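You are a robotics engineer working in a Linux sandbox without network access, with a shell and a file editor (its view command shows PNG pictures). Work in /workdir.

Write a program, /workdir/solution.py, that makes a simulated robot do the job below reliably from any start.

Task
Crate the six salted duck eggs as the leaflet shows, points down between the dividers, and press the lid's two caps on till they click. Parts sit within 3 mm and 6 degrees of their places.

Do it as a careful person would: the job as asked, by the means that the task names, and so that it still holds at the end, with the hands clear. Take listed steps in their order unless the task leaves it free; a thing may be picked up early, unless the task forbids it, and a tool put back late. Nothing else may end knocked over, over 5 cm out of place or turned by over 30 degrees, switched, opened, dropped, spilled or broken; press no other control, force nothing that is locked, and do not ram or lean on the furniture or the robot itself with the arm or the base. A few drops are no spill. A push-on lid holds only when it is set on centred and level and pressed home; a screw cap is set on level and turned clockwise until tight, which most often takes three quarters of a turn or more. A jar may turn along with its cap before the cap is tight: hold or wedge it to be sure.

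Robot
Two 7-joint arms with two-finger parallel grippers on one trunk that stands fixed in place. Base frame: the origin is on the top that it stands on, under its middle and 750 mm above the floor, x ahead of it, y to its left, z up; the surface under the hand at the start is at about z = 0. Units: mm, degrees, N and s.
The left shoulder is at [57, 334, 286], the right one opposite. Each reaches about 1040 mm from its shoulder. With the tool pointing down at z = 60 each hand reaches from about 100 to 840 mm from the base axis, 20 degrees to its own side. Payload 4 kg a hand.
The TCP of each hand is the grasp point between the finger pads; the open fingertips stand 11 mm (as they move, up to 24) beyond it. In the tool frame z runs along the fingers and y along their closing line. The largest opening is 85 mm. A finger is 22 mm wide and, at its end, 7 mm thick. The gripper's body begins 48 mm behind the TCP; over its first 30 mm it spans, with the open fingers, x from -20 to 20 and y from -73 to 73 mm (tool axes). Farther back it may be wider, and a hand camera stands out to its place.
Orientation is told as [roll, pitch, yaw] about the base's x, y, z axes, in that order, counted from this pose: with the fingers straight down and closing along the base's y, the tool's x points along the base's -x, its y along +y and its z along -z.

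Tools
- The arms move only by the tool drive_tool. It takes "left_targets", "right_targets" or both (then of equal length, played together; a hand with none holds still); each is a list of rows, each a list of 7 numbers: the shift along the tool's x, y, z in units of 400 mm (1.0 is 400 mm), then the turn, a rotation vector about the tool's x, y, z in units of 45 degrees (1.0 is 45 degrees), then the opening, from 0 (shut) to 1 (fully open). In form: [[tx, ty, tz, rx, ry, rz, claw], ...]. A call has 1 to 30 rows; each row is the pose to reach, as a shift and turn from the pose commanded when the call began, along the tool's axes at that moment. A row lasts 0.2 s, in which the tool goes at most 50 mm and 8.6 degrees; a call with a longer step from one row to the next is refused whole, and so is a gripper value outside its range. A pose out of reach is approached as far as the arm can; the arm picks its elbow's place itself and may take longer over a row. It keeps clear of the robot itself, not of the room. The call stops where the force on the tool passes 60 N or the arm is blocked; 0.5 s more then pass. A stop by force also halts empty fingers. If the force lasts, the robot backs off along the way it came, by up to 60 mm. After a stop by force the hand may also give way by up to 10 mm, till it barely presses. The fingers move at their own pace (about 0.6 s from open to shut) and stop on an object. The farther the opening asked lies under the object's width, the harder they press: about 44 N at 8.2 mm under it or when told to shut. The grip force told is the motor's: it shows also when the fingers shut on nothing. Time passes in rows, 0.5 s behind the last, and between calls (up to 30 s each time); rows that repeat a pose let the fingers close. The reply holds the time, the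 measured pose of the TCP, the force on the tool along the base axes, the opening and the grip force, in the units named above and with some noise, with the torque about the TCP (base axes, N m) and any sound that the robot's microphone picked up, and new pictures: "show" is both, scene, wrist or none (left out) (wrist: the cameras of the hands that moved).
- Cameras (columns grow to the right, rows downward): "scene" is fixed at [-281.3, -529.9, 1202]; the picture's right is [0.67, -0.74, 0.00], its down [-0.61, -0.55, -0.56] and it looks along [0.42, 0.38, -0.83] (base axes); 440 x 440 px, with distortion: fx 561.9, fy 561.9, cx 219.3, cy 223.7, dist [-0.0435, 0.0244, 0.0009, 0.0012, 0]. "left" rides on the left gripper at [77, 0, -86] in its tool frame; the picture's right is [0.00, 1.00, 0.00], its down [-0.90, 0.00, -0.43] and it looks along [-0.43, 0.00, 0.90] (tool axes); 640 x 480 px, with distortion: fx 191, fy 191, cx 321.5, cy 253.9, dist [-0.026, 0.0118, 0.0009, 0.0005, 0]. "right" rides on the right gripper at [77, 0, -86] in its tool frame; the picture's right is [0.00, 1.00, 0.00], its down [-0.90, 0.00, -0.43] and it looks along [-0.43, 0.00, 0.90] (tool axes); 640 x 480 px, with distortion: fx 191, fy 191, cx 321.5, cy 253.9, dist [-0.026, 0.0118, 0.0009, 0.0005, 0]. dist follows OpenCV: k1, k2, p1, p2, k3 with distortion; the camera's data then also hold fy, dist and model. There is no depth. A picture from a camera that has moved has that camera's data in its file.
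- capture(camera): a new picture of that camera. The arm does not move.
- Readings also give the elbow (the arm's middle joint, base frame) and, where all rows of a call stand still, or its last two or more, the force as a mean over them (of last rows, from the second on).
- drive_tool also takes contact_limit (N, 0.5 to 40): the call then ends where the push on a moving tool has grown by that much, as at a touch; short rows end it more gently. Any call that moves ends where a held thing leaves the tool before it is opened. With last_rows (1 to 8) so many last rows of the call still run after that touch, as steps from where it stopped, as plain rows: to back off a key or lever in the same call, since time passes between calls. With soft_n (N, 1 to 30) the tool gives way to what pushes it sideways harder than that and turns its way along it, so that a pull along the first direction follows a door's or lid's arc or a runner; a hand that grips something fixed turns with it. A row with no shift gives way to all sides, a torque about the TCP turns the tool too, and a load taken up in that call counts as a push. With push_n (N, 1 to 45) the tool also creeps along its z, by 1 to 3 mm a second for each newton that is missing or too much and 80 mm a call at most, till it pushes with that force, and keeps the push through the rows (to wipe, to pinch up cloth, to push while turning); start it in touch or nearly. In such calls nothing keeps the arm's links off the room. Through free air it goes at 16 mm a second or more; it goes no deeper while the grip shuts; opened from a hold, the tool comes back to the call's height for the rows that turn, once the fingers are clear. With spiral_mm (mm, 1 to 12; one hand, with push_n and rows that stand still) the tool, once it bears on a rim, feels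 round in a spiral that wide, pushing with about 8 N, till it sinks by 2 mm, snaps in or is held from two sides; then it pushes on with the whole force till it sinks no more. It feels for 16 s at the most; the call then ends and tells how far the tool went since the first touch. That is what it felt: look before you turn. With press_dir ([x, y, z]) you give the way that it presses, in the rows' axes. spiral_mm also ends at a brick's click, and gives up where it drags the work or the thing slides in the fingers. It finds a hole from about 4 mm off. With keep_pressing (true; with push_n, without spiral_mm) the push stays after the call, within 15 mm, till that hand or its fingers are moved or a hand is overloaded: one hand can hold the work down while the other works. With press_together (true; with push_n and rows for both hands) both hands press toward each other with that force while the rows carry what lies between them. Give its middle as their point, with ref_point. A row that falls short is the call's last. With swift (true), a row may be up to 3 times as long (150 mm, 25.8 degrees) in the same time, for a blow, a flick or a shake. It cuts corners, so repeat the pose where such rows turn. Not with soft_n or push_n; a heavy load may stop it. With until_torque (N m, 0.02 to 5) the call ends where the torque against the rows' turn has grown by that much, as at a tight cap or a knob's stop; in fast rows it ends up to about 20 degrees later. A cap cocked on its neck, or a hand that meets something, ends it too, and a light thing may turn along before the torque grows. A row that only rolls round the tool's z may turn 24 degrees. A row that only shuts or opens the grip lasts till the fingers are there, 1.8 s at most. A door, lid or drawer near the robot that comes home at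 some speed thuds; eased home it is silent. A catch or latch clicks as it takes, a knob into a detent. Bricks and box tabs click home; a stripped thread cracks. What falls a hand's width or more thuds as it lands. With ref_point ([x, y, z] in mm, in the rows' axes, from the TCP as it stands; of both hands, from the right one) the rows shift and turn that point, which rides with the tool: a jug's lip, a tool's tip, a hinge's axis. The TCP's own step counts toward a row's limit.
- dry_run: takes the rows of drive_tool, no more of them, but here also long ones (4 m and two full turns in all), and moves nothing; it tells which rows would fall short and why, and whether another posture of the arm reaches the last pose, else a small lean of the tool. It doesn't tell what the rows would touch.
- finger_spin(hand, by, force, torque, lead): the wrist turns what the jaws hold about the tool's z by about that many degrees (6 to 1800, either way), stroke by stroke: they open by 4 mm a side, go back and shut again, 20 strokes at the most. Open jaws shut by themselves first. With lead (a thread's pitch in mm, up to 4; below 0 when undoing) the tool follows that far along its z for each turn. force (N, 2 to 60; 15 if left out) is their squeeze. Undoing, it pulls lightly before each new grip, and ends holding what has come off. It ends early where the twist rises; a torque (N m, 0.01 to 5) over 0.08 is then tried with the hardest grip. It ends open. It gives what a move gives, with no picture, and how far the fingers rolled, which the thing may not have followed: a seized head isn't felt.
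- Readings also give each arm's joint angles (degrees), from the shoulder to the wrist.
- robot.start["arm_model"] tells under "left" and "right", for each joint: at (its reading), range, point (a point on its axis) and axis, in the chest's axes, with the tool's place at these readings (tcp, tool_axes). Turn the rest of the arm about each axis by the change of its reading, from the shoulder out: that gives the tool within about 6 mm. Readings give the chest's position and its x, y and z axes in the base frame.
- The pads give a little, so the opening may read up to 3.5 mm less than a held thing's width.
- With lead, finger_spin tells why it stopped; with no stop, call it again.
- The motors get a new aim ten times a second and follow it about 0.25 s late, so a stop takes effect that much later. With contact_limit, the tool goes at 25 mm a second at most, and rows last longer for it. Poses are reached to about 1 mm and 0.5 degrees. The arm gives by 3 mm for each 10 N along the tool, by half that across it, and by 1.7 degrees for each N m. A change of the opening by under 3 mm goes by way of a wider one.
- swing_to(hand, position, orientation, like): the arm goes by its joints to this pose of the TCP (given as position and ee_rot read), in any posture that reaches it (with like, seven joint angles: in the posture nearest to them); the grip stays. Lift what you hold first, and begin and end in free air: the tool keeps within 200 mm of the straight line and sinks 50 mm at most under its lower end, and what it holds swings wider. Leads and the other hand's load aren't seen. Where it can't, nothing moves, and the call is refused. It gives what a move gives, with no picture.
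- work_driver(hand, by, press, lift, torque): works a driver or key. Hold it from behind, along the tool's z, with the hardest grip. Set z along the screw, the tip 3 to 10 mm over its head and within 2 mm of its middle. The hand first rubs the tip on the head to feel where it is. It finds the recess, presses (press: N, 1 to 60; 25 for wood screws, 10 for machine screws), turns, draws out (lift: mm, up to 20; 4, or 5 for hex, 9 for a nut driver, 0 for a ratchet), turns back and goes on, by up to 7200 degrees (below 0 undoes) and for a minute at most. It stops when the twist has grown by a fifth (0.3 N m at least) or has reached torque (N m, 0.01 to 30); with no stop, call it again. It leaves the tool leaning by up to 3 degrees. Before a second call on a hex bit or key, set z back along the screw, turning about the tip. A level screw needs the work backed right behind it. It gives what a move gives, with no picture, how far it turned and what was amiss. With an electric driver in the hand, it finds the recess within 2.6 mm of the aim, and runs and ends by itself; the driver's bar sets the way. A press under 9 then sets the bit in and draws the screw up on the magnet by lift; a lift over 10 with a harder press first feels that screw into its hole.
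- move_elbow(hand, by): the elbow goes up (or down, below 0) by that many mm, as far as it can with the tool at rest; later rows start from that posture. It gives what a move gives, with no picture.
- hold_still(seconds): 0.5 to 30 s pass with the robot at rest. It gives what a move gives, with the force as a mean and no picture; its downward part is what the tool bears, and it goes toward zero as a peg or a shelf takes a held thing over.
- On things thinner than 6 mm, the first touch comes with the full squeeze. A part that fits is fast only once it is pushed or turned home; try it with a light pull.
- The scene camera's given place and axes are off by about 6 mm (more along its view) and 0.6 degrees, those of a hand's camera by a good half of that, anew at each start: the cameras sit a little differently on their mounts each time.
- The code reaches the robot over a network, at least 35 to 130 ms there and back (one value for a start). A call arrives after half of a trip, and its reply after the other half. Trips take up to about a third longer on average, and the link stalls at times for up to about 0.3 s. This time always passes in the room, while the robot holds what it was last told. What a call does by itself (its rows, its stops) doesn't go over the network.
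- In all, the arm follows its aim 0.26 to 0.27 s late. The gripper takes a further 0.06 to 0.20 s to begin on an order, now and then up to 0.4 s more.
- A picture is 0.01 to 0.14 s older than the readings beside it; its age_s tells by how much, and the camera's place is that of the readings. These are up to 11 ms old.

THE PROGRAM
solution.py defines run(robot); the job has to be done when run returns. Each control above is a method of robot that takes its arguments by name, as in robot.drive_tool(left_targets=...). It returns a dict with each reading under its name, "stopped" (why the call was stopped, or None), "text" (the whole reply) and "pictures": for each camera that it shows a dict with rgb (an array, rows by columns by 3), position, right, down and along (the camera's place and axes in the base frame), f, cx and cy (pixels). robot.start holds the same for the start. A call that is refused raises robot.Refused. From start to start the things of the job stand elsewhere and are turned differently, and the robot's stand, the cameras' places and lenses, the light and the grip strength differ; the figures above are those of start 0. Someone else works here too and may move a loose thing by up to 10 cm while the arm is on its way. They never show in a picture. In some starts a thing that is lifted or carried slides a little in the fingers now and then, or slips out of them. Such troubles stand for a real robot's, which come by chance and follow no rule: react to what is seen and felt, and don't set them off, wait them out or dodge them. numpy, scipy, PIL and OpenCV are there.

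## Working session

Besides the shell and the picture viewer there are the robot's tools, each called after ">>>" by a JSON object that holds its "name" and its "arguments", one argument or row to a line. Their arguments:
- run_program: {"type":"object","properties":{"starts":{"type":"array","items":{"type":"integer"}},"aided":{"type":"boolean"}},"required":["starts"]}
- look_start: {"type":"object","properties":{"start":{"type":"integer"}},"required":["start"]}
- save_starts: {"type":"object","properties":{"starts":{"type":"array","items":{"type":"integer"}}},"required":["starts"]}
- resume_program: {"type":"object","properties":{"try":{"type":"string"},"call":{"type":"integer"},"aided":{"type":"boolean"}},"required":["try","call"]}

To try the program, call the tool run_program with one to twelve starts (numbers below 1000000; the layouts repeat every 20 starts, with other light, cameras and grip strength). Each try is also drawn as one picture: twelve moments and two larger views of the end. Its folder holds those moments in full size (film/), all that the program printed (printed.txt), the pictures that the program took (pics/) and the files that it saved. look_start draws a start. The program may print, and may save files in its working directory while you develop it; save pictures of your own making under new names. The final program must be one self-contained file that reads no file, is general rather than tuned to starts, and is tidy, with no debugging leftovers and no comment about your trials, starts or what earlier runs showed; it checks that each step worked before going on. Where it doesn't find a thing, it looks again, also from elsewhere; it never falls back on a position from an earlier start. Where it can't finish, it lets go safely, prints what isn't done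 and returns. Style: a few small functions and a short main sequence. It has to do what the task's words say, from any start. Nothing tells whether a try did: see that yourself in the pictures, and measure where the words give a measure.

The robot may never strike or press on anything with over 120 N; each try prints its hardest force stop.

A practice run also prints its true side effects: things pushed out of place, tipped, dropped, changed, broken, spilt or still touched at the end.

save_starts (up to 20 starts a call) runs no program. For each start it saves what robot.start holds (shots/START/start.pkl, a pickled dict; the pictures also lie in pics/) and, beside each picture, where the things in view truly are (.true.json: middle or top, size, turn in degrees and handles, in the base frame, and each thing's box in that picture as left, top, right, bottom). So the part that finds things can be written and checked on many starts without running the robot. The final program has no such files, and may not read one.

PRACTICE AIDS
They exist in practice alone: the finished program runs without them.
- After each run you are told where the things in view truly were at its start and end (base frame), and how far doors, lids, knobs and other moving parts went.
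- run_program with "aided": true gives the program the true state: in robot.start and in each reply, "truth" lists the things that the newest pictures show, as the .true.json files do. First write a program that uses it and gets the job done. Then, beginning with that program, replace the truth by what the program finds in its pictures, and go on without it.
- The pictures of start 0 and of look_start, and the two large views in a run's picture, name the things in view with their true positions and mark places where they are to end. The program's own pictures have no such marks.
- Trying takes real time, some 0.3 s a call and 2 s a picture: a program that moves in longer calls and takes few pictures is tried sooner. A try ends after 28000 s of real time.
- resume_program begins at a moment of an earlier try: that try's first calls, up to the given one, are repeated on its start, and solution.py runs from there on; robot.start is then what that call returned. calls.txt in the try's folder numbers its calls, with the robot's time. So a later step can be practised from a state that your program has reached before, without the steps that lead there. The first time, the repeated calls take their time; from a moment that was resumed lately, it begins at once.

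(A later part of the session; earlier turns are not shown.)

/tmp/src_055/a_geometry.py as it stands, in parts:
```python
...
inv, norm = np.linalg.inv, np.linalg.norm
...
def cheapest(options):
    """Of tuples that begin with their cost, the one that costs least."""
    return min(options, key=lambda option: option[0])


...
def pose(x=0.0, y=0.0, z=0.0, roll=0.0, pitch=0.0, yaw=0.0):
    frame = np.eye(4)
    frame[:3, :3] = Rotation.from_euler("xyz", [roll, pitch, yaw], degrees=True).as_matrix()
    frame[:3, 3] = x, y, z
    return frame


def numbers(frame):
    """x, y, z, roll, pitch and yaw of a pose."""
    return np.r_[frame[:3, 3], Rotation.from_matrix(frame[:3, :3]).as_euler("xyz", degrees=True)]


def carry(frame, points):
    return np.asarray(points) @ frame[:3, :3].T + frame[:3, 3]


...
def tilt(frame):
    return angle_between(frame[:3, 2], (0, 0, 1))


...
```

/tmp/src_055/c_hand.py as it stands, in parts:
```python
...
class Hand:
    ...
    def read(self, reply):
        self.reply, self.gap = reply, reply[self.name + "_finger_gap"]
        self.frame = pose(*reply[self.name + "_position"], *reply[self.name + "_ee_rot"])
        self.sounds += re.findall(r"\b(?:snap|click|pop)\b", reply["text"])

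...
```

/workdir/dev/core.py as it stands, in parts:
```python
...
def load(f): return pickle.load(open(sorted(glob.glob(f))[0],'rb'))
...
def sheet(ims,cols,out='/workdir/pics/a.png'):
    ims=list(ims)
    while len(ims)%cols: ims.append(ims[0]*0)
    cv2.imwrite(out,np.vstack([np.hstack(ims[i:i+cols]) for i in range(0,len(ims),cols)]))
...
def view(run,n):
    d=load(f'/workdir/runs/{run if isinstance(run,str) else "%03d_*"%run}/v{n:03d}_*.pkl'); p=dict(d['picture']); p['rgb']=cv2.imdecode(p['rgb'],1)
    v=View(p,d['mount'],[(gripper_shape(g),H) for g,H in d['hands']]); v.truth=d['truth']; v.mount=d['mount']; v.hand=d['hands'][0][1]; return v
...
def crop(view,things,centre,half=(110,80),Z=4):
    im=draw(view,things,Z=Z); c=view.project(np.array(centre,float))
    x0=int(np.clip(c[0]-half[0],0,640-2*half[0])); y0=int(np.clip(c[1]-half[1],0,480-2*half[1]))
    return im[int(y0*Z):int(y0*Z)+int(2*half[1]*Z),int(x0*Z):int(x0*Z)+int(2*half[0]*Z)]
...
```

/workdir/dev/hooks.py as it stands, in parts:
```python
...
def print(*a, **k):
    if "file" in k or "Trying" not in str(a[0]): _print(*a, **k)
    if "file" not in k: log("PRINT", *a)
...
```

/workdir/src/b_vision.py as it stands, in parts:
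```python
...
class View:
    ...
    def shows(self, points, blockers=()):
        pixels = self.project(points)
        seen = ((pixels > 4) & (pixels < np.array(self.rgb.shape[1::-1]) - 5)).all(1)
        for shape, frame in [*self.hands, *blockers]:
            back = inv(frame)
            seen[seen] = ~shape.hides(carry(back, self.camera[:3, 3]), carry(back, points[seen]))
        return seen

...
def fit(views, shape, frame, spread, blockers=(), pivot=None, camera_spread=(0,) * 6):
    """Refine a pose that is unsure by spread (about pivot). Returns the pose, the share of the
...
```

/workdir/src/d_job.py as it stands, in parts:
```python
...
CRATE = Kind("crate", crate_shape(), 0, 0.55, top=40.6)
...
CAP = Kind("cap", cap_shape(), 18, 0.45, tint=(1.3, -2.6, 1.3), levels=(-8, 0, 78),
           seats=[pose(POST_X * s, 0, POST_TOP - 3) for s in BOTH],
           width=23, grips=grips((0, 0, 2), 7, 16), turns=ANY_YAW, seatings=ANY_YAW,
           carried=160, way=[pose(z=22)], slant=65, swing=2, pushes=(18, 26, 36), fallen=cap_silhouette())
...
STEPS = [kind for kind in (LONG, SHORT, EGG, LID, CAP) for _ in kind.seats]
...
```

>>> {"name": "run_program", "arguments": {
  "starts": [100,106,108,109,110,111,113,114],
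  "aided": true
}}

```text
start 100: the program ran to its end; ended at 2189 s after 904 calls; force stops 0; side effects: none; picture: runs/057_start100/film.png
truly, at the start (base frame, mm): egg crate middle [282.0, 41.0, 51.0], turned -95.0 degrees; salted duck egg middle [225.0, 384.0, 40.0], turned -94.0 degrees; salted duck egg middle [219.0, 284.0, 40.0], turned -94.0 degrees; salted duck egg middle [310.0, 378.0, 40.0], turned -94.0 degrees; salted duck egg middle [304.0, 279.0, 40.0], turned -94.0 degrees; salted duck egg middle [395.0, 373.0, 40.0], turned -94.0 degrees; salted duck egg middle [388.0, 273.0, 40.0], turned -94.0 degrees; long divider middle [255.0, -205.0, 29.0], turned -90.0 degrees; short divider middle [200.0, -179.0, 29.0], turned 0.0 degrees; short divider middle [200.0, -311.0, 29.0], turned 0.0 degrees; slatted lid middle [400.0, -245.0, 43.0], turned -90.0 degrees; post cap middle [250.0, -330.0, 18.0], turned -90.0 degrees; post cap middle [295.0, -355.0, 18.0], turned -90.0 degrees; egg crate leaflet middle [596.0, 59.0, 133.0], turned -90.0 degrees; crate parts board middle [330.0, -245.0, 15.0], turned -90.0 degrees; egg board middle [322.0, 327.0, 15.0], turned -94.0 degrees
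truly, at the end (base frame, mm): egg crate middle [280.0, 42.0, 51.0], turned -94.0 degrees; salted duck egg middle [246.0, -14.0, 44.0], turned 65.0 degrees; salted duck egg middle [305.0, -18.0, 43.0], turned -36.0 degrees; salted duck egg middle [314.0, 97.0, 43.0], turned 85.0 degrees; salted duck egg middle [310.0, 43.0, 44.0], turned -3.0 degrees; salted duck egg middle [255.0, 102.0, 44.0], turned 120.0 degrees; salted duck egg middle [250.0, 44.0, 43.0], turned 145.0 degrees; short divider middle [279.0, 13.0, 30.0], turned 86.0 degrees; short divider middle [283.0, 71.0, 30.0], turned 86.0 degrees; slatted lid middle [280.0, 42.0, 76.0], turned 86.0 degrees; post cap middle [287.0, 139.0, 98.0], turned -51.0 degrees; post cap middle [274.0, -53.0, 105.0], turned -162.0 degrees; egg board middle [322.0, 326.0, 15.0], turned -93.0 degrees; crate parts board middle [331.0, -245.0, 15.0], turned -90.0 degrees; egg crate leaflet middle [596.0, 59.0, 133.0], turned -90.0 degrees; folded yellow t-shirt middle [192.0, -680.0, 31.0], turned -89.0 degrees
Stopped: no cap is to be seen. Not done: cap

start 106: the program ran to its end; ended at 1296 s after 627 calls; force stops 0; side effects: none; picture: runs/057_start106/film.png
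truly, at the start (base frame, mm): egg crate middle [294.0, 33.0, 51.0], turned -98.0 degrees; salted duck egg middle [219.0, 358.0, 40.0], turned -92.0 degrees; salted duck egg middle [216.0, 258.0, 40.0], turned -92.0 degrees; salted duck egg middle [304.0, 355.0, 40.0], turned -92.0 degrees; salted duck egg middle [301.0, 255.0, 40.0], turned -92.0 degrees; salted duck egg middle [389.0, 352.0, 40.0], turned -92.0 degrees; salted duck egg middle [386.0, 252.0, 40.0], turned -92.0 degrees; long divider middle [221.0, -272.0, 29.0], turned -87.0 degrees; short divider middle [165.0, -249.0, 29.0], turned 3.0 degrees; short divider middle [171.0, -381.0, 29.0], turned 3.0 degrees; slatted lid middle [368.0, -305.0, 43.0], turned -87.0 degrees; post cap middle [222.0, -397.0, 18.0], turned -87.0 degrees; post cap middle [268.0, -420.0, 18.0], turned -87.0 degrees; egg crate leaflet middle [596.0, 9.0, 133.0], turned -90.0 degrees; egg board middle [318.0, 304.0, 15.0], turned -92.0 degrees; crate parts board middle [298.0, -308.0, 15.0], turned -87.0 degrees
truly, at the end (base frame, mm): egg crate middle [294.0, 35.0, 51.0], turned -97.0 degrees; salted duck egg middle [316.0, -26.0, 43.0], turned 50.0 degrees; salted duck egg middle [258.0, -19.0, 43.0], turned -37.0 degrees; salted duck egg middle [323.0, 32.0, 43.0], turned 83.0 degrees; salted duck egg middle [330.0, 89.0, 44.0], turned 4.0 degrees; salted duck egg middle [265.0, 39.0, 43.0], turned 143.0 degrees; salted duck egg middle [271.0, 96.0, 43.0], turned -36.0 degrees; long divider middle [294.0, 35.0, 30.0], turned -97.0 degrees; short divider middle [291.0, 6.0, 30.0], turned 83.0 degrees; short divider middle [297.0, 64.0, 30.0], turned -97.0 degrees; slatted lid middle [294.0, 35.0, 76.0], turned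 83.0 degrees; post cap middle [306.0, 133.0, 98.0], turned -139.0 degrees; post cap middle [282.0, -62.0, 98.0], turned -129.0 degrees; egg board middle [318.0, 306.0, 15.0], turned -92.0 degrees; crate parts board middle [301.0, -309.0, 15.0], turned -87.0 degrees; egg crate leaflet middle [596.0, 9.0, 133.0], turned -90.0 degrees
The crate is packed and both caps have clicked.

start 108: the program ran to its end; ended at 1154 s after 563 calls; force stops 0; side effects: none; picture: runs/057_start108/film.png
truly, at the start (base frame, mm): egg crate middle [340.0, 22.0, 51.0], turned -76.0 degrees; salted duck egg middle [272.0, 335.0, 40.0], turned -93.0 degrees; salted duck egg middle [267.0, 235.0, 40.0], turned -93.0 degrees; salted duck egg middle [357.0, 331.0, 40.0], turned -93.0 degrees; salted duck egg middle [352.0, 231.0, 40.0], turned -93.0 degrees; salted duck egg middle [442.0, 327.0, 40.0], turned -93.0 degrees; salted duck egg middle [437.0, 227.0, 40.0], turned -93.0 degrees; long divider middle [274.0, -244.0, 29.0], turned -95.0 degrees; short divider middle [222.0, -213.0, 29.0], turned -5.0 degrees; short divider middle [211.0, -344.0, 29.0], turned -5.0 degrees; slatted lid middle [415.0, -296.0, 43.0], turned -95.0 degrees; post cap middle [259.0, -368.0, 18.0], turned -95.0 degrees; post cap middle [300.0, -415.0, 18.0], turned 17.0 degrees; crate parts board middle [346.0, -290.0, 15.0], turned -95.0 degrees; egg board middle [370.0, 280.0, 15.0], turned -93.0 degrees; egg crate leaflet middle [637.0, 13.0, 133.0], turned -90.0 degrees
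truly, at the end (base frame, mm): egg crate middle [339.0, 19.0, 51.0], turned -76.0 degrees; salted duck egg middle [382.0, -30.0, 43.0], turned -106.0 degrees; salted duck egg middle [324.0, -44.0, 44.0], turned 169.0 degrees; salted duck egg middle [367.0, 27.0, 44.0], turned -124.0 degrees; salted duck egg middle [310.0, 12.0, 43.0], turned 165.0 degrees; salted duck egg middle [296.0, 68.0, 43.0], turned -166.0 degrees; salted duck egg middle [353.0, 83.0, 43.0], turned -106.0 degrees; long divider middle [339.0, 19.0, 30.0], turned -76.0 degrees; short divider middle [347.0, -8.0, 30.0], turned 104.0 degrees; short divider middle [332.0, 48.0, 30.0], turned -76.0 degrees; slatted lid middle [339.0, 20.0, 76.0], turned 104.0 degrees; post cap middle [315.0, 114.0, 98.0], turned -68.0 degrees; post cap middle [363.0, -76.0, 98.0], turned 18.0 degrees; egg board middle [372.0, 279.0, 15.0], turned -92.0 degrees; crate parts board middle [347.0, -290.0, 15.0], turned -95.0 degrees; egg crate leaflet middle [637.0, 13.0, 133.0], turned -90.0 degrees
The crate is packed and both caps have clicked.

start 109: the program ran to its end; ended at 1066 s after 532 calls; force stops 0; side effects: none; picture: runs/057_start109/film.png
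truly, at the start (base frame, mm): egg crate middle [281.0, -11.0, 51.0], turned -67.0 degrees; salted duck egg middle [267.0, 359.0, 40.0], turned -90.0 degrees; salted duck egg middle [266.0, 259.0, 40.0], turned -90.0 degrees; salted duck egg middle [352.0, 359.0, 40.0], turned -90.0 degrees; salted duck egg middle [351.0, 259.0, 40.0], turned -90.0 degrees; salted duck egg middle [437.0, 358.0, 40.0], turned -90.0 degrees; salted duck egg middle [436.0, 258.0, 40.0], turned -90.0 degrees; long divider middle [277.0, -262.0, 29.0], turned -91.0 degrees; short divider middle [223.0, -235.0, 29.0], turned -1.0 degrees; short divider middle [220.0, -367.0, 29.0], turned -1.0 degrees; slatted lid middle [421.0, -305.0, 43.0], turned -91.0 degrees; post cap middle [269.0, -387.0, 18.0], turned -91.0 degrees; post cap middle [308.0, -427.0, 18.0], turned -88.0 degrees; crate parts board middle [351.0, -304.0, 15.0], turned -91.0 degrees; egg board middle [367.0, 309.0, 15.0], turned -90.0 degrees; egg crate leaflet middle [633.0, 31.0, 133.0], turned -89.0 degrees
truly, at the end (base frame, mm): egg crate middle [278.0, -9.0, 51.0], turned -66.0 degrees; salted duck egg middle [328.0, -50.0, 43.0], turned 24.0 degrees; salted duck egg middle [275.0, -74.0, 43.0], turned 174.0 degrees; salted duck egg middle [305.0, 3.0, 44.0], turned -118.0 degrees; salted duck egg middle [251.0, -21.0, 43.0], turned 174.0 degrees; salted duck egg middle [281.0, 56.0, 44.0], turned -110.0 degrees; salted duck egg middle [225.0, 35.0, 44.0], turned 175.0 degrees; long divider middle [278.0, -9.0, 30.0], turned -66.0 degrees; short divider middle [290.0, -35.0, 30.0], turned 114.0 degrees; short divider middle [266.0, 17.0, 30.0], turned -66.0 degrees; slatted lid middle [277.0, -10.0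, 76.0], turned 114.0 degrees; post cap middle [238.0, 80.0, 98.0], turned -140.0 degrees; post cap middle [318.0, -99.0, 98.0], turned -95.0 degrees; crate parts board middle [352.0, -303.0, 15.0], turned -91.0 degrees; egg board middle [366.0, 308.0, 15.0], turned -90.0 degrees; egg crate leaflet middle [633.0, 31.0, 133.0], turned -89.0 degrees
The crate is packed and both caps have clicked.

start 110: the program ran to its end; ended at 1220 s after 590 calls; force stops 0; side effects: none; picture: runs/057_start110/film.png
truly, at the start (base frame, mm): egg crate middle [269.0, 26.0, 51.0], turned 9.0 degrees; salted duck egg middle [225.0, 358.0, 40.0], turned -92.0 degrees; salted duck egg middle [221.0, 258.0, 40.0], turned -92.0 degrees; salted duck egg middle [310.0, 355.0, 40.0], turned -92.0 degrees; salted duck egg middle [306.0, 255.0, 40.0], turned -92.0 degrees; salted duck egg middle [395.0, 351.0, 40.0], turned -92.0 degrees; salted duck egg middle [391.0, 252.0, 40.0], turned -92.0 degrees; long divider middle [229.0, -265.0, 29.0], turned -98.0 degrees; short divider middle [161.0, -363.0, 29.0], turned -8.0 degrees; slatted lid middle [368.0, -324.0, 43.0], turned -98.0 degrees; post cap middle [208.0, -388.0, 18.0], turned -98.0 degrees; post cap middle [249.0, -419.0, 18.0], turned -98.0 degrees; egg crate leaflet middle [596.0, 3.0, 133.0], turned -91.0 degrees; egg board middle [323.0, 304.0, 15.0], turned -92.0 degrees; crate parts board middle [298.0, -314.0, 15.0], turned -98.0 degrees
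truly, at the end (base frame, mm): egg crate middle [268.0, 23.0, 51.0], turned 9.0 degrees; salted duck egg middle [330.0, 3.0, 44.0], turned 45.0 degrees; salted duck egg middle [273.0, -6.0, 43.0], turned -114.0 degrees; salted duck egg middle [215.0, -15.0, 43.0], turned 99.0 degrees; salted duck egg middle [321.0, 61.0, 43.0], turned 129.0 degrees; salted duck egg middle [263.0, 52.0, 44.0], turned -133.0 degrees; salted duck egg middle [206.0, 43.0, 43.0], turned 159.0 degrees; long divider middle [268.0, 23.0, 30.0], turned 9.0 degrees; short divider middle [239.0, 19.0, 30.0], turned -171.0 degrees; short divider middle [296.0, 28.0, 30.0], turned 9.0 degrees; slatted lid middle [268.0, 22.0, 76.0], turned 9.0 degrees; post cap middle [365.0, 38.0, 98.0], turned -80.0 degrees; post cap middle [171.0, 7.0, 98.0], turned -133.0 degrees; egg board middle [324.0, 302.0, 15.0], turned -92.0 degrees; crate parts board middle [299.0, -314.0, 15.0], turned -98.0 degrees; egg crate leaflet middle [596.0, 3.0, 133.0], turned -91.0 degrees
The crate is packed and both caps have clicked.

start 111: the program ran to its end; ended at 1378 s after 630 calls; force stops 0; side effects: none; picture: runs/057_start111/film.png
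truly, at the start (base frame, mm): egg crate middle [236.0, 51.0, 51.0], turned -90.0 degrees; salted duck egg middle [219.0, 378.0, 40.0], turned -88.0 degrees; salted duck egg middle [223.0, 278.0, 40.0], turned -88.0 degrees; salted duck egg middle [304.0, 381.0, 40.0], turned -88.0 degrees; salted duck egg middle [308.0, 281.0, 40.0], turned -88.0 degrees; salted duck egg middle [389.0, 384.0, 40.0], turned -88.0 degrees; salted duck egg middle [393.0, 284.0, 40.0], turned -88.0 degrees; long divider middle [239.0, -196.0, 29.0], turned -88.0 degrees; short divider middle [183.0, -172.0, 29.0], turned 2.0 degrees; short divider middle [188.0, -304.0, 29.0], turned 2.0 degrees; slatted lid middle [386.0, -230.0, 43.0], turned -88.0 degrees; post cap middle [239.0, -321.0, 18.0], turned -88.0 degrees; post cap middle [293.0, -315.0, 18.0], turned 129.0 degrees; egg crate leaflet middle [598.0, 72.0, 133.0], turned -90.0 degrees; egg board middle [321.0, 332.0, 15.0], turned -88.0 degrees; crate parts board middle [316.0, -233.0, 15.0], turned -88.0 degrees
truly, at the end (base frame, mm): egg crate middle [236.0, 51.0, 51.0], turned -91.0 degrees; salted duck egg middle [264.0, -8.0, 44.0], turned -103.0 degrees; salted duck egg middle [205.0, -6.0, 43.0], turned -123.0 degrees; salted duck egg middle [264.0, 52.0, 44.0], turned -10.0 degrees; salted duck egg middle [206.0, 51.0, 43.0], turned -92.0 degrees; salted duck egg middle [267.0, 109.0, 43.0], turned -149.0 degrees; salted duck egg middle [207.0, 110.0, 43.0], turned 149.0 degrees; long divider middle [236.0, 51.0, 30.0], turned -91.0 degrees; short divider middle [237.0, 79.0, 30.0], turned 89.0 degrees; short divider middle [236.0, 22.0, 30.0], turned -91.0 degrees; slatted lid middle [236.0, 51.0, 76.0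], turned 89.0 degrees; post cap middle [238.0, 149.0, 98.0], turned -59.0 degrees; post cap middle [234.0, -47.0, 98.0], turned -76.0 degrees; egg board middle [322.0, 331.0, 15.0], turned -88.0 degrees; crate parts board middle [316.0, -233.0, 15.0], turned -88.0 degrees; egg crate leaflet middle [598.0, 72.0, 133.0], turned -90.0 degrees
The crate is packed and both caps have clicked.

start 113: the program ran to its end; ended at 1043 s after 547 calls; force stops 0; side effects: asin egg1 broken; picture: runs/057_start113/film.png
truly, at the start (base frame, mm): egg crate middle [270.0, 79.0, 51.0], turned -84.0 degrees; salted duck egg middle [213.0, 390.0, 40.0], turned -85.0 degrees; salted duck egg middle [221.0, 291.0, 40.0], turned -85.0 degrees; salted duck egg middle [298.0, 397.0, 40.0], turned -85.0 degrees; salted duck egg middle [306.0, 297.0, 40.0], turned -85.0 degrees; salted duck egg middle [383.0, 404.0, 40.0], turned -85.0 degrees; salted duck egg middle [390.0, 304.0, 40.0], turned -85.0 degrees; long divider middle [227.0, -221.0, 29.0], turned -88.0 degrees; short divider middle [171.0, -198.0, 29.0], turned 2.0 degrees; short divider middle [176.0, -329.0, 29.0], turned 2.0 degrees; slatted lid middle [374.0, -256.0, 43.0], turned -88.0 degrees; post cap middle [208.0, -353.0, 18.0], turned 60.0 degrees; post cap middle [273.0, -370.0, 18.0], turned -88.0 degrees; egg crate leaflet middle [596.0, 59.0, 133.0], turned -90.0 degrees; egg board middle [317.0, 348.0, 15.0], turned -86.0 degrees; crate parts board middle [304.0, -259.0, 15.0], turned -88.0 degrees
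truly, at the end (base frame, mm): egg crate middle [268.0, 77.0, 51.0], turned -84.0 degrees; salted duck egg middle [304.0, 23.0, 44.0], turned -90.0 degrees; salted duck egg middle [298.0, 81.0, 44.0], turned 82.0 degrees; salted duck egg middle [239.0, 74.0, 43.0], turned -83.0 degrees; salted duck egg middle [291.0, 138.0, 43.0], turned -141.0 degrees; salted duck egg middle [233.0, 132.0, 43.0], turned 157.0 degrees; long divider middle [269.0, 77.0, 30.0], turned -84.0 degrees; short divider middle [272.0, 48.0, 30.0], turned 96.0 degrees; short divider middle [265.0, 106.0, 30.0], turned -84.0 degrees; slatted lid middle [374.0, -256.0, 43.0], turned -88.0 degrees; post cap middle [209.0, -353.0, 18.0], turned 60.0 degrees; post cap middle [274.0, -370.0, 18.0], turned -88.0 degrees; egg board middle [317.0, 350.0, 15.0], turned -85.0 degrees; crate parts board middle [304.0, -259.0, 15.0], turned -88.0 degrees; egg crate leaflet middle [596.0, 59.0, 133.0], turned -90.0 degrees; folded yellow t-shirt middle [192.0, -680.0, 31.0], turned -89.0 degrees
Stopped: no egg is to be seen. Not done: egg, lid, cap, cap

start 114: the program ran to its end; ended at 1870 s after 847 calls; force stops 0; side effects: none; picture: runs/057_start114/film.png
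truly, at the start (base frame, mm): egg crate middle [261.0, -53.0, 51.0], turned -112.0 degrees; salted duck egg middle [225.0, 300.0, 40.0], turned -92.0 degrees; salted duck egg middle [221.0, 200.0, 40.0], turned -92.0 degrees; salted duck egg middle [310.0, 297.0, 40.0], turned -92.0 degrees; salted duck egg middle [306.0, 197.0, 40.0], turned -92.0 degrees; salted duck egg middle [395.0, 294.0, 40.0], turned -92.0 degrees; salted duck egg middle [391.0, 194.0, 40.0], turned -92.0 degrees; long divider middle [250.0, -320.0, 29.0], turned -92.0 degrees; short divider middle [195.0, -292.0, 29.0], turned -2.0 degrees; short divider middle [192.0, -424.0, 29.0], turned -2.0 degrees; slatted lid middle [393.0, -364.0, 43.0], turned -92.0 degrees; post cap middle [241.0, -444.0, 18.0], turned -92.0 degrees; post cap middle [299.0, -475.0, 18.0], turned -93.0 degrees; egg crate leaflet middle [596.0, -41.0, 133.0], turned -90.0 degrees; crate parts board middle [324.0, -362.0, 15.0], turned -92.0 degrees; egg board middle [323.0, 246.0, 15.0], turned -92.0 degrees
truly, at the end (base frame, mm): egg crate middle [260.0, -55.0, 51.0], turned -112.0 degrees; salted duck egg middle [266.0, -120.0, 44.0], turned -98.0 degrees; salted duck egg middle [288.0, -66.0, 44.0], turned -165.0 degrees; salted duck egg middle [211.0, -97.0, 43.0], turned -24.0 degrees; salted duck egg middle [308.0, -10.0, 44.0], turned -133.0 degrees; salted duck egg middle [233.0, -43.0, 43.0], turned -82.0 degrees; salted duck egg middle [255.0, 10.0, 43.0], turned -48.0 degrees; long divider middle [260.0, -54.0, 30.0], turned -112.0 degrees; short divider middle [271.0, -28.0, 30.0], turned -112.0 degrees; short divider middle [250.0, -81.0, 30.0], turned -112.0 degrees; slatted lid middle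 [265.0, -139.0, 73.0], turned 36.0 degrees; post cap middle [241.0, -444.0, 18.0], turned -92.0 degrees; post cap middle [300.0, -475.0, 18.0], turned -93.0 degrees; crate parts board middle [324.0, -362.0, 15.0], turned -92.0 degrees; egg board middle [324.0, 247.0, 15.0], turned -92.0 degrees; egg crate leaflet middle [596.0, -41.0, 133.0], turned -90.0 degrees
Stopped: no lid is to be seen. Not done: lid, cap, cap
```

```bash
cd /workdir && cat /tmp/src_055/*.py > solution.py; dev/P 57
```

```text
100: @269 egg dropped 4/10; @292 pf egg [107  63  22] t74/76 e1 ok>9; @354 lid dropped 6/10 [([328, -85, 72], 16)]; @415 pf lid [328 -75  38] t16/16 e1 lid not in fingers; @415 lid not in fingers; @501 pf lid [330 -71  40] t16/16 e1 ok>0; @578 cap dropped 13/13; @742 no cap seen; @903 Stopped: no cap seen.; @904 FINAL 0/0 1/2 1/0 1/1 1/1 1/1 3/18 1/1 0/1 0/0 1/0 8/22
106: @317 egg dropped 3/12; @343 pf egg [258 314  30] t77/76 e1 ok>32; @364 pf egg [389 258  41] t28/32 e1 ok>0; @425 lid dropped 11/12 [([297, 19, 99], 2)]; @461 pf lid [296  19  64] t2/2 e1 ok>0; @486 crate not expected x2; @573 cap dropped 11/13; @590 pf cap [ 281 -105   10] t0/0 e1 ok>0; @627 FINAL 0/0 1/0 1/0 1/1 1/5 1/0 1/0 0/0 0/1 0/0 1/0 0/0
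108: @291 egg dropped 3/20; @314 pf egg [396 246  30] t90/91 e0 egg not in fingers; @314 egg not in fingers; @343 pf egg [383 274  30] t89/91 e0 ok>24; @364 pf egg [442 221  40] t30/30 e1 ok>0; @415 lid dropped 12/14 [([353, -28, 100], 5)]; @449 pf lid [352 -25  65] t5/5 e1 ok>0; @497 cap dropped 6/13; @563 FINAL 0/0 1/0 2/0 0/0 1/1 0/1 1/1 1/1 0/0 1/0 0/0 0/0
109: @284 egg dropped 6/14; @308 pf egg [359  78  21] t74/76 e1 ok>29; @327 pf egg [437 252  40] t29/31 e1 ok>0; @389 lid dropped 11/14 [([297, -73, 95], 9)]; @421 pf lid [301 -70  60] t9/9 e1 ok>0; @468 cap dropped 14/27; @532 FINAL 0/0 1/0 1/0 4/18 1/2 0/0 1/1 0/0 1/0 1/0 1/0 0/0
110: @320 egg dropped 7/12; @343 pf egg [ 75 188  22] t98/91 e1 ok>83; @363 pf egg [393 250  40] t85/85 e0 ok>20; @389 pf egg [392 246  40] t21/20 e1 ok>0; @450 lid dropped 8/12 [([300, -77, 61], 10)]; @484 pf lid [305 -75  26] t10/10 e1 ok>0; @557 cap dropped 8/17; @590 FINAL 0/0 1/0 1/0 0/1 0/1 0/1 1/0 1/1 0/0 1/0 1/0 0/0
111: @266 egg dropped 5/10; @295 pf egg [229 275  40] t109/107 e1 ok>64; @321 pf egg [394 285  40] t77/75 e1 ok>12; @383 lid dropped 7/10 [([291, -28, 71], 16)]; @422 pf lid [293 -18  37] t16/16 e0 ok>0; @442 lid not in fingers; @460 SLIP; @460 right hand stopped; @506 cap dropped 11/15; @554 pf cap [ 268 -144   19] t90/87 e1 fingers met something by t; @554 fingers met something by cap; @570 pf cap [ 268 -144   19] t90/87 e1 ok>90; @590 pf cap [ 292 -314   18] t90/87 e0 ok>45; @630 FINAL 0/0 1/0 1/0 1/0 1/3 1/1 2/11 1/3 1/2 0/0 0/0 0/0
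113: @64 SLIP; @64 left hand stopped; @336 egg dropped 5/18; @362 pf egg [187 210  21] t94/92 e2 ok>94; @383 pf egg [393 305  40] t90/88 e1 ok>35; @384 SLIP; @384 left hand stopped; @458 no egg seen; @546 Stopped: no egg seen.; @547 FINAL 1/0 0/0 1/0 1/1 0/1 0/2 1/2 58/2 1/0 351/0 536/0 349/0
114: @220 SLIP; @220 left hand stopped; @360 SLIP; @360 right hand stopped; @428 <robot>; @429 pf egg [78  3 21] t93/91 e2 left hand stopped on i; @429 left hand stopped; @456 pf egg [78  3 21] t92/91 e1 ok>67; @475 pf egg [392 192  40] t75/76 e1 ok>10; @499 egg dropped 5/10; @526 pf egg [341  62  22] t62/64 e1 ok>17; @546 pf egg [392 190  40] t19/17 e0 ok>0; @595 lid dropped 20/24 [([265, -126, 81], 54)]; @714 no lid seen; @846 Stopped: no lid seen.; @847 FINAL 1/0 0/0 1/0 1/1 3/12 1/0 1/2 1/1 1/1 84/53 490/0 309/0
```

```bash
cd /workdir && awk '$1==578,$1==745' runs/057_start100/log.txt | grep -E "capture|fit 1|PRINT" | awk '/capture/{printf "\n%s %s:", $1, substr($3,1,1); next} /fit 1/{gsub(/[\[\]]/," "); printf " (%d %d %d %s)", $6,$7,$8,$NF; next} {print}' | cut -c1-230 | head -70; cat dev/core.py | head -40
```

```text
578 r:    PRINT Trying again: cap dropped 13/13 

581 r: (266 -40 94 0.45)
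583 r:
585 r:
587 r:
589 r:
591 r: (270 -50 99 0.35)
593 r:
595 r:
597 r:
599 r: (268 -37 96 0.38)
601 r:
603 r:
605 r:
608 r: (269 -39 94 0.45)
610 r:
612 r:
614 r:
616 r: (193 -72 12 0.38) (199 -70 20 0.42) (266 -53 94 0.40)
618 r:
620 r:
622 r:
624 r:
626 r:
628 r:
631 r: (274 -70 10 0.37) (292 207 7 0.27) (274 -69 18 0.37) (291 199 14 0.27) (287 140 95 0.86) (274 -51 103 0.75)
633 r:
635 r:
637 r:
640 l:
642 l:
644 l:
646 l: (286 137 94 0.73)
648 l: (193 -204 19 0.36) (194 -203 19 0.36) (263 -73 94 0.47)
651 r:
653 r:
655 r:
658 l: (264 115 8 0.38) (262 126 19 0.40) (242 -160 21 0.35) (286 138 94 0.59) (270 -63 97 0.52)
661 r:
663 r:
665 r:
667 r:
669 r:
671 r:
675 l: (285 135 95 0.76) (286 136 95 0.76)
677 l: (286 136 95 0.74)
679 l: (192 -81 12 0.38) (197 -74 19 0.39)
682 r:
684 r:
686 r:
690 l: (271 -82 10 0.38) (289 199 9 0.32) (271 -80 18 0.39) (289 193 17 0.33) (274 -51 101 0.66) (287 140 95 0.76)
693 r:
695 r:
697 r:
699 r:
701 r:
703 r: (261 -88 28 0.12) (264 -80 27 0.20) (264 -80 27 0.21) (262 -80 28 0.16) (263 -80 27 0.18) (271 -85 16 0.08) (271 -85 16 0.08) (271 -85 16 0.08) (271 -85 15 0.08) (271 -85 15 0.08) (267 -84 20 0.21) (264 -75 23 0.06) (262 -6
707 l:
709 l:
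711 l:
714 r:
716 r:
718 r:
720 r:
722 r:
724 r: (197 -71 18 0.39)
726 r: (274 -68 18 0.39) (292 207 18 0.21)
729 l:
import glob,pickle,json,time
for f in sorted(glob.glob('/workdir/src/*.py')): exec(compile(open(f).read(),f,'exec'))
def load(f): return pickle.load(open(sorted(glob.glob(f))[0],'rb'))
def pkview(f,mount=np.eye(4)):
    p=load(f); H=np.eye(4);H[:3,:3]=p['R']@np.diag([-1,1,-1]);H[:3,3]=p['tcp']
    return View(p,mount,[(gripper_shape(p['gap']),H)])
def draw(view,things,Z=1.4,mask=False):
    im=cv2.resize(np.ascontiguousarray(view.picture['rgb'][:,:,::-1]),None,fx=Z,fy=Z,interpolation=cv2.INTER_CUBIC)
    for s,T in things:
        o=s.outline(carry(inv(T),view.camera[:3,3])); P=carry(T,o[:,:3]); ok=view.shows(P,things)
        for q in view.project(P[ok]): cv2.circle(im,tuple(np.round((q+.5)*Z-.5).astype(int).tolist()),1,(0,255,0),-1)
    if mask:
        g=np.mgrid[-2:2:.02,-1.5:1.5:.02].reshape(2,-1).T; P=carry(view.camera,np.c_[g,np.ones(len(g))]*400)
        for q in view.project(P[~view.shows(P)]): cv2.circle(im,tuple(np.round((q+.5)*Z-.5).astype(int).tolist()),0,(255,0,255),-1)
    return im
def sheet(ims,cols,out='/workdir/pics/a.png'):
    ims=list(ims)
    while len(ims)%cols: ims.append(ims[0]*0)
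    cv2.imwrite(out,np.vstack([np.hstack(ims[i:i+cols]) for i in range(0,len(ims),cols)]))
np.set_printoptions(precision=2,suppress=True,linewidth=170)
def view(run,n):
    d=load(f'/workdir/runs/{run if isinstance(run,str) else "%03d_*"%run}/v{n:03d}_*.pkl'); p=dict(d['picture']); p['rgb']=cv2.imdecode(p['rgb'],1)
    v=View(p,d['mount'],[(gripper_shape(g),H) for g,H in d['hands']]); v.truth=d['truth']; v.mount=d['mount']; v.hand=d['hands'][0][1]; return v
K=dict(crate=CRATE,lid=LID,egg=EGG,cap=CAP,long=LONG,short=SHORT,shut=SHUT_CRATE)
CRATE_S, LID_S, EGG_S, CAP_S = crate_shape(), lid_shape(), egg_shape(), cap_shape()
LONG_S, SHORT_S = divider_shape(84.6, (-29, 29), 1), divider_shape(55.6, (0,), -1)
def crop(view,things,centre,half=(110,80),Z=4):
    im=draw(view,things,Z=Z); c=view.project(np.array(centre,float))
    x0=int(np.clip(c[0]-half[0],0,640-2*half[0])); y0=int(np.clip(c[1]-half[1],0,480-2*half[1]))
    return im[int(y0*Z):int(y0*Z)+int(2*half[1]*Z),int(x0*Z):int(x0*Z)+int(2*half[0]*Z)]
def rectify(v,T,xr,zr,y,S=8,grid=None):
    X,Zz=np.meshgrid(np.arange(xr[0],xr[1],1/S),np.arange(zr[1],zr[0],-1/S))
    im=sample(np.float32(v.picture['rgb']),v.project(carry(T,np.dstack([X,0*X+y,Zz]))))
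    im=np.ascontiguousarray(np.uint8(np.clip(im*1.6,0,255))[:,:,::-1])
    for x,z in grid or []: cv2.drawMarker(im,(int((x-xr[0])*S),int((zr[1]-z)*S)),(0,255,0),0,30,1)
    return im
def tposes(truth,name):
    out=[]
    for t in truth:
        if t["name"]==name:
```

```bash
cd /workdir && ls runs/057_start100/*.pkl | sed 's/.*\///' | awk -F'[v_]' '$2>575 && $2<745' | tr '\n' ' '; awk '$1==382,$1==388' runs/057_start113/log.txt | cut -c1-220
```

```text
v578_right.pkl v581_right.pkl v583_right.pkl v585_right.pkl v587_right.pkl v589_right.pkl v591_right.pkl v593_right.pkl v595_right.pkl v597_right.pkl v599_right.pkl v601_right.pkl v603_right.pkl v605_right.pkl v608_right.pkl v610_right.pkl v612_right.pkl v614_right.pkl v616_right.pkl v618_right.pkl v620_right.pkl v622_right.pkl v624_right.pkl v626_right.pkl v628_right.pkl v631_right.pkl v633_right.pkl v635_right.pkl v637_right.pkl v640_left.pkl v642_left.pkl v644_left.pkl v646_left.pkl v648_left.pkl v651_right.pkl v653_right.pkl v655_right.pkl v658_left.pkl v661_right.pkl v663_right.pkl v665_right.pkl v667_right.pkl v669_right.pkl v671_right.pkl v675_left.pkl v677_left.pkl v679_left.pkl v682_right.pkl v684_right.pkl v686_right.pkl v690_left.pkl v693_right.pkl v695_right.pkl v697_right.pkl v699_right.pkl v701_right.pkl v703_right.pkl v707_left.pkl v709_left.pkl v711_left.pkl v714_right.pkl v716_right.pkl v718_right.pkl v720_right.pkl v722_right.pkl v724_right.pkl v726_right.pkl v729_left.pkl v731_left.pkl v733_left.pkl v736_left.pkl v738_left.pkl v740_left.pkl v742_left.pkl 382 drive l 710.7  [390.3, 305.9, 60.8] [3.0, -9.8, -32.8] F [0.4, 0.6, -0.4] g 43.7 37.7 j [5, 25, 5, 136, -32, 9, -117]
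      INHAND salted duck egg [ -0.8  -0.4 -21. ] 88
383 drive l 712.2  [391.0, 304.8, 101.2] [3.0, -9.8, -32.8] F [0.0, -0.3, -1.3] g 43.7 37.7 j [15, 18, 17, 134, -25, 19, -123]
      TRUE salted duck egg (394.0, 304.0, 80.0) 90 0 
      INHAND salted duck egg [ -0.7  -0.2 -21.4] 90
    PRINT pf egg [393 305  40] t90/88 e1 ok>35
384 drive l 716.8  [389.2, 307.7, 209.0] [0.0, 0.2, -147.7] F [0.1, 0.4, -0.4] g 39.1 0.1 j [12, 9, 10, 115, -2, 54, -33] heard: thud stopped in row 20 (left hand): the held thing left the tool; the commanded pose is now
      TRUE salted duck egg (449.0, 569.0, 30.0) 154 0 MOVED@384
    PRINT Trying again: the left hand was stopped on its way
385 drive l 720.0  [300.9, 41.0, 228.3] [0.0, -12.0, -179.9] F [-0.3, 0.6, -0.1] g 36.1 0.2 j [36, 20, -9, 98, -5, 70, -43] heard: crash
      TRUE salted duck egg (-8750.0, -120.0, -60759.0) 107 0 MOVED@385
386 capture left
    fit 1 [220 130 101] [269.   77.4   0.    0.    0.  -83.7] d [ 0.3  1.5  0.   0.   0.  -1.2] score 0.69
    fit 1 [220 130 101] [266.5 100.4   0.    0.    0.  -83.7] d [-0.2  1.6  0.   0.   0.  -1.2] score 0.42
    fit 1 [220 130 101] [271.6  54.    0.    0.    0.  -83.7] d [ 0.8 -1.   0.   0.   0.  -1.2] score 0.34
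    fit 1 [220 130 101] [ 238.8 -214.3    0.     0.     0.   -88.2] d [-3.2  1.3  0.   0.   0.   1.8] score 0.27
387 drive l 725.8  [293.1, 96.8, 150.4] [0.2, 0.0, 39.7] F [-0.9, -0.3, -0.1] g 85.2 0.0 j [15, 20, -37, 120, 17, 45, 77]
388 capture left
```

```bash
cd /workdir && awk '$1==587,$1==588' runs/057_start100/log.txt | tail -8 | cut -c1-150;  awk '$1==637,$1==638' runs/057_start100/log.txt | tail -3 | cut -c1-150; cat > /tmp/t.py <<'E'
exec(open('/workdir/dev/core.py').read())
V=[view('057_start100',n) for n in (583,585,587,633,635,637)]
sheet([crop(v,[],(274,-53,105),half=(60,45),Z=3) for v in V],3,'/tmp/m.png')
E
python3 /tmp/t.py
```

```text
    fit 3 [23 23 18] [276.  -53.1 104.7 -23.4  90.    0. ] d [-0.2 -0.1  0.1  0.8  0.  -0. ] score 0.40
    fit 3 [23 23 18] [275.5 -50.1  99.4 -62.1  90.    0. ] d [ 3.9  1.2  3.6  1.4  0.  -0. ] score 0.39
    fit 3 [23 23 18] [275.5 -50.   99.3 -62.7  90.    0. ] d [ 0.1  0.   0.  -0.6  0.   0. ] score 0.38
    fit 3 [23 23 18] [275.5 -50.1  99.3 -63.1  90.    0. ] d [-0.   0.  -0.  -0.5  0.   0. ] score 0.37
    fit 3 [23 23 18] [275.5 -50.1  99.3 -63.2  90.    0. ] d [ 0.  -0.   0.  -0.1  0.   0. ] score 0.37
    fit 3 [23 23 18] [275.5 -50.1  99.3 -63.2  90.    0. ] d [ 0.1 -0.  -0.   0.1  0.  -0. ] score 0.37
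    fit 3 [23 23 18] [275.1 -53.1 103.6  15.7  90.    0. ] d [ 0.  0.  0. -0.  0.  0.] score 0.44
588 drive r 1393.2  [370.3, -289.7, 230.2] [-0.2, 0.1, 179.9] F [0.1, -0.4, 0.5] g 84.8 0.1 j [21, 5, 16, 116, -2, 58, -4]
    fit 3 [23 23 18] [275.5 -50.2 102.6 -56.8  90.    0. ] d [ 0.  -0.   0.   0.1  0.  -0. ] score 0.46
    fit 3 [23 23 18] [275.7 -52.7 102.6  41.6  90.    0. ] d [-0.  0. -0. -0.  0. -0.] score 0.50
638 drive r 1535.9  [380.5, -330.2, 199.1] [-0.2, -0.2, 180.0] F [0.4, 0.2, 0.5] g 84.8 0.1 j [-1, 9, 0, 117, 0, 52, 0]
```

View /tmp/m.png

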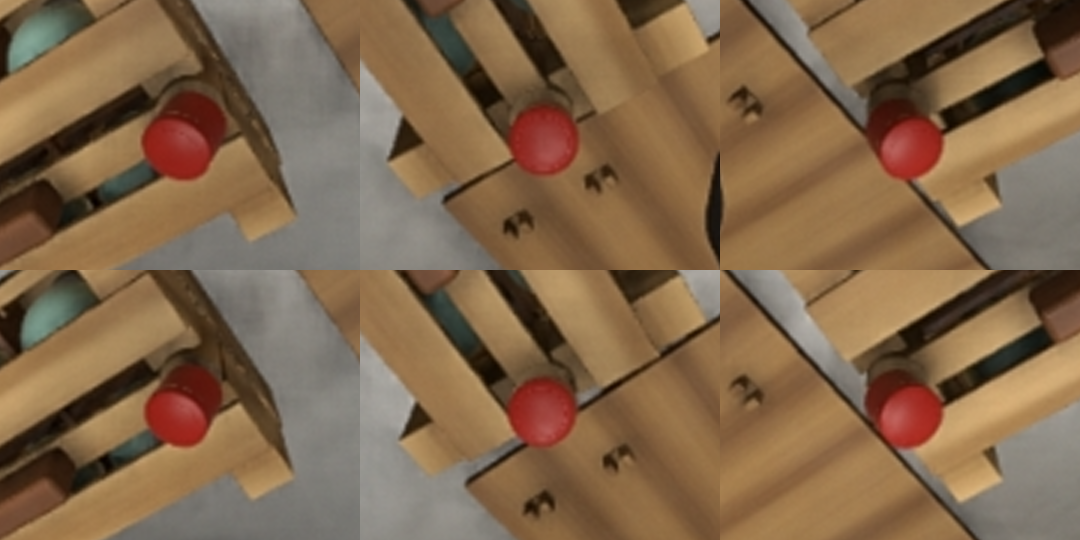

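```bash
cd /workdir && cat dev/extest.py; cat dev/exset.py; nproc
```

```text
exec(open('/workdir/dev/core.py').read())
import multiprocessing as mp
S=pickle.load(open('/workdir/dev/exset.pkl','rb'))
def one(i):
    s=S[i]; kind=K[s['kind']]; C=pose(*s['C'])
    blockers=[(CRATE.shape,C)]+[(q.shape,C@q.seats[j]) for q,j in zip(STEPS,s['at'])]
    views=[view(s['run'],n) for n in s['caps']]; views=[v for v in views if v.shows(s['guess'][None,:3,3],blockers)]
    if len(sys.argv)>2:
        for v in views:
            g=v.vivid.mean(2,keepdims=True); v.vivid=(v.vivid-g)*float(sys.argv[2])+g*float(sys.argv[3])
    sc=[]; global locate
    def locate(views,kind,guess,spread,blockers=(),pivot=None):
        f,score,_=fit(views,kind.shape,guess,spread,blockers,pivot); sc.append(score); return f
    t0=time.time()
    try: f=locate_fallen(views,kind,s['guess'],blockers)
    except Trouble: return (i,None)
    t=s['t']; return (i,s['run'][:3]+s['run'][9:],s['caps'][0],s['kind'],len(views),t['centre'],t['tilt'],'g%.0f'%norm(s['guess'][:3,3]-t['centre']),round(norm(f[:3,3]-t['centre']),1),round(tilt(f)),round(sc[-1],2),round(time.time()-t0,1))
idx=[i for i,s in enumerate(S) if s['t']['tilt']>15 or norm(s['guess'][:3,3]-s['t']['centre'])>30 or i%8==0]
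if len(sys.argv)>1 and sys.argv[1]!='-': idx=eval(sys.argv[1])
with mp.Pool(2) as p: R=[r for r in p.map(one,idx,1) if r[1]]
pickle.dump(R,open('/tmp/extest.pkl','wb'))
good=lambda r: r[8]<3 and (abs(r[9]-r[6])<12 or r[3]=='cap' and abs(180-r[9]-r[6])<12)
for r in R:
    if not good(r) or r[10]<0.62: print(*(r if len(idx)>20 else (r[0],*r[6:11],'|')),end='\n' if len(idx)>20 else ' ')
print(len(R),sum(map(good,R)),'time',np.mean([r[-1] for r in R]))
for k in('egg','cap'): print(k,np.percentile([r[10] for r in R if good(r) and r[3]==k] or [0],[0,10,50,100]))
exec(open('/workdir/dev/core.py').read())
S=[];seen=set()
for f in sorted(glob.glob('/workdir/runs/0[34]*_*/log.txt')):
    run=f.split('/')[3]
    if int(run[:3])<35: continue
    caps=[];C=None;k=-1;at=[];prev=''
    for l in open(f):
        if '=====' in l: k+=1
        if m:=re.match(r'(\d+) capture',l): caps.append(int(m.group(1)))
        m=re.match(r'\s+fit (\d) \[(.*?)\] \[(.*)\] d \[(.*)\]',l)
        if m:
            F=list(map(float,m.group(3).split()))
            if m.group(1) in '23' and m.group(2).startswith('220 130'): C=F
            if m.group(1)=='3' and m.group(2)[:2] in('45','23') and ('fit 3' not in prev):
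                guess=pose(*F)@inv(pose(*map(float,m.group(4).split())))
                kind='egg' if m.group(2)[:2]=='45' else 'cap'
                try: v=view(run,caps[-1])
                except Exception: prev=l; continue
                if v.truth and C:
                    T=[t for n in caps[-3:] for t in view(run,n).truth if t['name'].endswith(kind)][::-1]
                    t=min(T,key=lambda t:norm(guess[:2,3]-t['centre'][:2])) if T else None
                    key=(run,tuple(t['centre']) if t else None,tuple((guess[:2,3]//15).tolist()))
                    if key not in seen:
                        seen.add(key); S.append(dict(run=run,caps=caps[-3:],guess=guess,kind=kind,t=t,C=C,at=list(at)))
        if 'RESULT' in l and k<len(STEPS) and C:
            at=at[:k]+[int(np.argmin([distance(pose(*C)@s,pose(*F)) for s in STEPS[k].seats]))]
        if 'TRUE' not in l: prev=l
pickle.dump(S,open('/workdir/dev/exset.pkl','wb')); print(len(S))
import collections; print(collections.Counter((s['kind'],s['t'] and s['t']['tilt']>15, s['t'] and norm(s['guess'][:3,3]-s['t']['centre'])>30) for s in S))
2
```

```bash
cd /workdir && sed -i "s#runs/0\[34\]\*_#runs/0[345]*_#" dev/exset.py && timeout 400 python3 dev/exset.py; cat > /tmp/t.py <<'E'
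exec(open('/workdir/dev/core.py').read())
S=pickle.load(open('/workdir/dev/exset.pkl','rb'))
for i,s in enumerate(S):
    if s['kind']=='cap' and s['t'] and (s['t']['centre'][2]>60 or min(abs(s['t']['tilt']-a) for a in (0,90,180))>6): print(i,s['run'],s['caps'][0],s['t']['centre'],s['t']['tilt'],round(norm(s['guess'][:3,3]-s['t']['centre'])))
E
python3 /tmp/t.py
```

```text
356
Counter({('egg', True, np.False_): 106, ('egg', False, np.False_): 99, ('cap', False, np.False_): 74, ('cap', True, np.False_): 42, ('cap', False, np.True_): 12, ('egg', True, np.True_): 9, ('cap', True, np.True_): 8, ('egg', False, np.True_): 6})
81 041_start102 412 [296.0, -82.0, 98.0] 0 108
100 041_start107 405 [261.0, 103.0, 98.0] 0 135
101 041_start107 412 [261.0, 103.0, 98.0] 0 167
102 041_start107 450 [293.0, -85.0, 97.0] 90 101
103 041_start107 508 [261.0, 103.0, 98.0] 0 167
141 041_start115 459 [249.0, 36.0, 97.0] 87 152
142 041_start115 466 [338.0, 140.0, 98.0] 0 173
143 041_start115 494 [338.0, 140.0, 98.0] 0 183
144 041_start115 745 [249.0, 36.0, 97.0] 87 170
191 042_start105 387 [261.0, 218.0, 98.0] 0 124
192 042_start105 397 [261.0, 218.0, 98.0] 0 107
193 042_start105 421 [261.0, 218.0, 98.0] 0 140
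194 042_start105 448 [256.0, 193.0, 96.0] 2 5
195 042_start105 454 [261.0, 218.0, 98.0] 0 127
199 042_start105 527 [283.0, 77.0, 97.0] 87 6
232 042_start110 463 [184.0, -18.0, 96.0] 0 4
297 042_start118 468 [286.0, -40.0, 96.0] 180 2
302 057_start100 583 [274.0, -53.0, 105.0] 22 18
303 057_start100 593 [274.0, -53.0, 105.0] 22 7
304 057_start100 624 [274.0, -53.0, 105.0] 22 13
305 057_start100 640 [287.0, 139.0, 98.0] 0 113
306 057_start100 651 [274.0, -53.0, 105.0] 22 192
307 057_start100 661 [274.0, -53.0, 105.0] 22 14
308 057_start100 667 [274.0, -53.0, 105.0] 22 139
309 057_start100 707 [287.0, 139.0, 98.0] 0 97
310 057_start100 774 [274.0, -53.0, 105.0] 22 14
311 057_start100 814 [274.0, -53.0, 105.0] 22 209
312 057_start100 844 [274.0, -53.0, 105.0] 22 128
```

```bash
cd /workdir && cat > /tmp/t.py <<'E'
import os; os.environ['OMP_NUM_THREADS']=os.environ['OPENBLAS_NUM_THREADS']='1'
exec(open('/workdir/dev/core.py').read())
import multiprocessing as mp, warnings; warnings.simplefilter('ignore')
S=pickle.load(open('/workdir/dev/exset.pkl','rb'))
def one(i):
    s=S[i]; C=pose(*s['C']); guess=s['guess']; shape=CAP.fallen
    blockers=[(CRATE.shape,C)]+[(q.shape,C@q.seats[j]) for q,j in list(zip(STEPS,s['at']))[:10]]
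    views=[view(s['run'],n) for n in s['caps']]; views=[v for v in views if v.shows(carry(guess,[(0,0,9)]),blockers)]
    if not views: return ''
    def settle(frame,sway):
        for spread in np.outer((6, 4, 3, 2, 1), (1, 1, 1, sway, sway, 3)):
            frame, score, _ = fit(views, shape, frame, spread, blockers, pose(*frame[:3, 3]))
        return 0.1 * (tilt(frame) > 135) - score, frame, score
    ways = [pose(), pose(roll=180), *(pose(pitch=90, yaw=yaw) for yaw in range(0, 360, 45))]
    best=guess; out=[]; t=s['t']
    for sway in (0,0,3):
        _, best, sc = cheapest(settle(pose(*best[:3, 3], yaw=numbers(guess)[5]) @ way,sway) for way in ways)
        out.append('e%.0f t%.0f s%.2f'%(norm(best[:3,3]-t['centre']),tilt(best),sc))
    return f"{i} true t{t['tilt']} z{t['centre'][2]:.0f} | "+' | '.join(out[1:])
idx=[i for i,s in enumerate(S) if s['kind']=='cap' and (s['t']['centre'][2]>60 or i%9==0)]
with mp.Pool(2) as p:
    for r in p.imap(one,idx): print(r,flush=True)
E
time timeout 560 python3 /tmp/t.py
```

```text
45 true t0 z18 | e1 t0 s0.81 | e1 t1 s0.82
54 true t180 z18 | e2 t0 s0.62 | e2 t1 s0.62
81 true t0 z98 | e91 t90 s0.67 | e91 t92 s0.68
99 true t0 z18 | e1 t0 s0.79 | e1 t1 s0.82
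100 true t0 z98 | e150 t90 s0.22 | e150 t99 s0.39
101 true t0 z98 | e168 t90 s0.25 | e164 t84 s0.42
102 true t90 z97 | e102 t90 s0.82 | e100 t89 s0.01
103 true t0 z98 | e175 t90 s0.29 | e180 t82 s0.46
108 true t0 z18 | e1 t0 s0.84 | e1 t1 s0.83
117 true t0 z18 | e1 t0 s0.89 | e1 t1 s0.90
141 true t87 z97 | e165 t90 s0.12 | e166 t99 s0.19
142 true t0 z98 | e185 t90 s0.14 | e184 t61 s0.16
143 true t0 z98 | e181 t90 s0.14 | e183 t78 s0.15
144 true t87 z97 | e165 t90 s0.15 | e165 t96 s0.22
162 true t0 z18 | e1 t0 s0.89 | e1 t1 s0.90
191 true t0 z98 | e136 t90 s0.19 | e137 t101 s0.45
192 true t0 z98 | e107 t90 s0.17 | e102 t79 s0.40
193 true t0 z98 | e144 t90 s0.16 | e146 t104 s0.36
194 true t2 z96 | e1 t0 s0.69 | e1 t1 s0.71
195 true t0 z98 | e151 t90 s0.18 | e151 t97 s0.37
198 true t0 z18 | e1 t0 s0.88 | e1 t1 s0.88
199 true t87 z97 | e1 t90 s0.69 | e1 t90 s0.69
225 true t90 z19 | e1 t90 s0.79 | e1 t91 s0.80
232 true t0 z96 | e1 t0 s0.83 | e1 t0 s0.84
234 true t0 z18 | e1 t0 s0.88 | e1 t1 s0.89
243 true t0 z18 | e1 t0 s0.83 | e1 t2 s0.84
297 true t180 z96 | e2 t0 s0.75 | e2 t1 s0.75
302 true t22 z105 | e2 t90 s0.44 | e0 t25 s0.81
303 true t22 z105 | e2 t90 s0.45 | e1 t27 s0.76
304 true t22 z105 | e16 t90 s0.46 | e1 t82 s0.50
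305 true t0 z98 | e112 t90 s0.23 | e112 t76 s0.42
306 true t22 z105 | e209 t90 s0.34 | e208 t92 s0.40
307 true t22 z105 | e16 t90 s0.51 | e11 t151 s0.68
308 true t22 z105 | e133 t90 s0.20 | e137 t70 s0.29
309 true t0 z98 | e83 t90 s0.25 | e83 t93 s0.34
310 true t22 z105 | e2 t90 s0.43 | e1 t28 s0.80
311 true t22 z105 | e217 t90 s0.46 | e216 t85 s0.33
312 true t22 z105 | e121 t90 s0.46 | e113 t80 s0.41
333 true t0 z18 | e0 t0 s0.90 | e0 t0 s0.90
real	4m30.238s
user	8m46.365s
sys	0m0.866s
```

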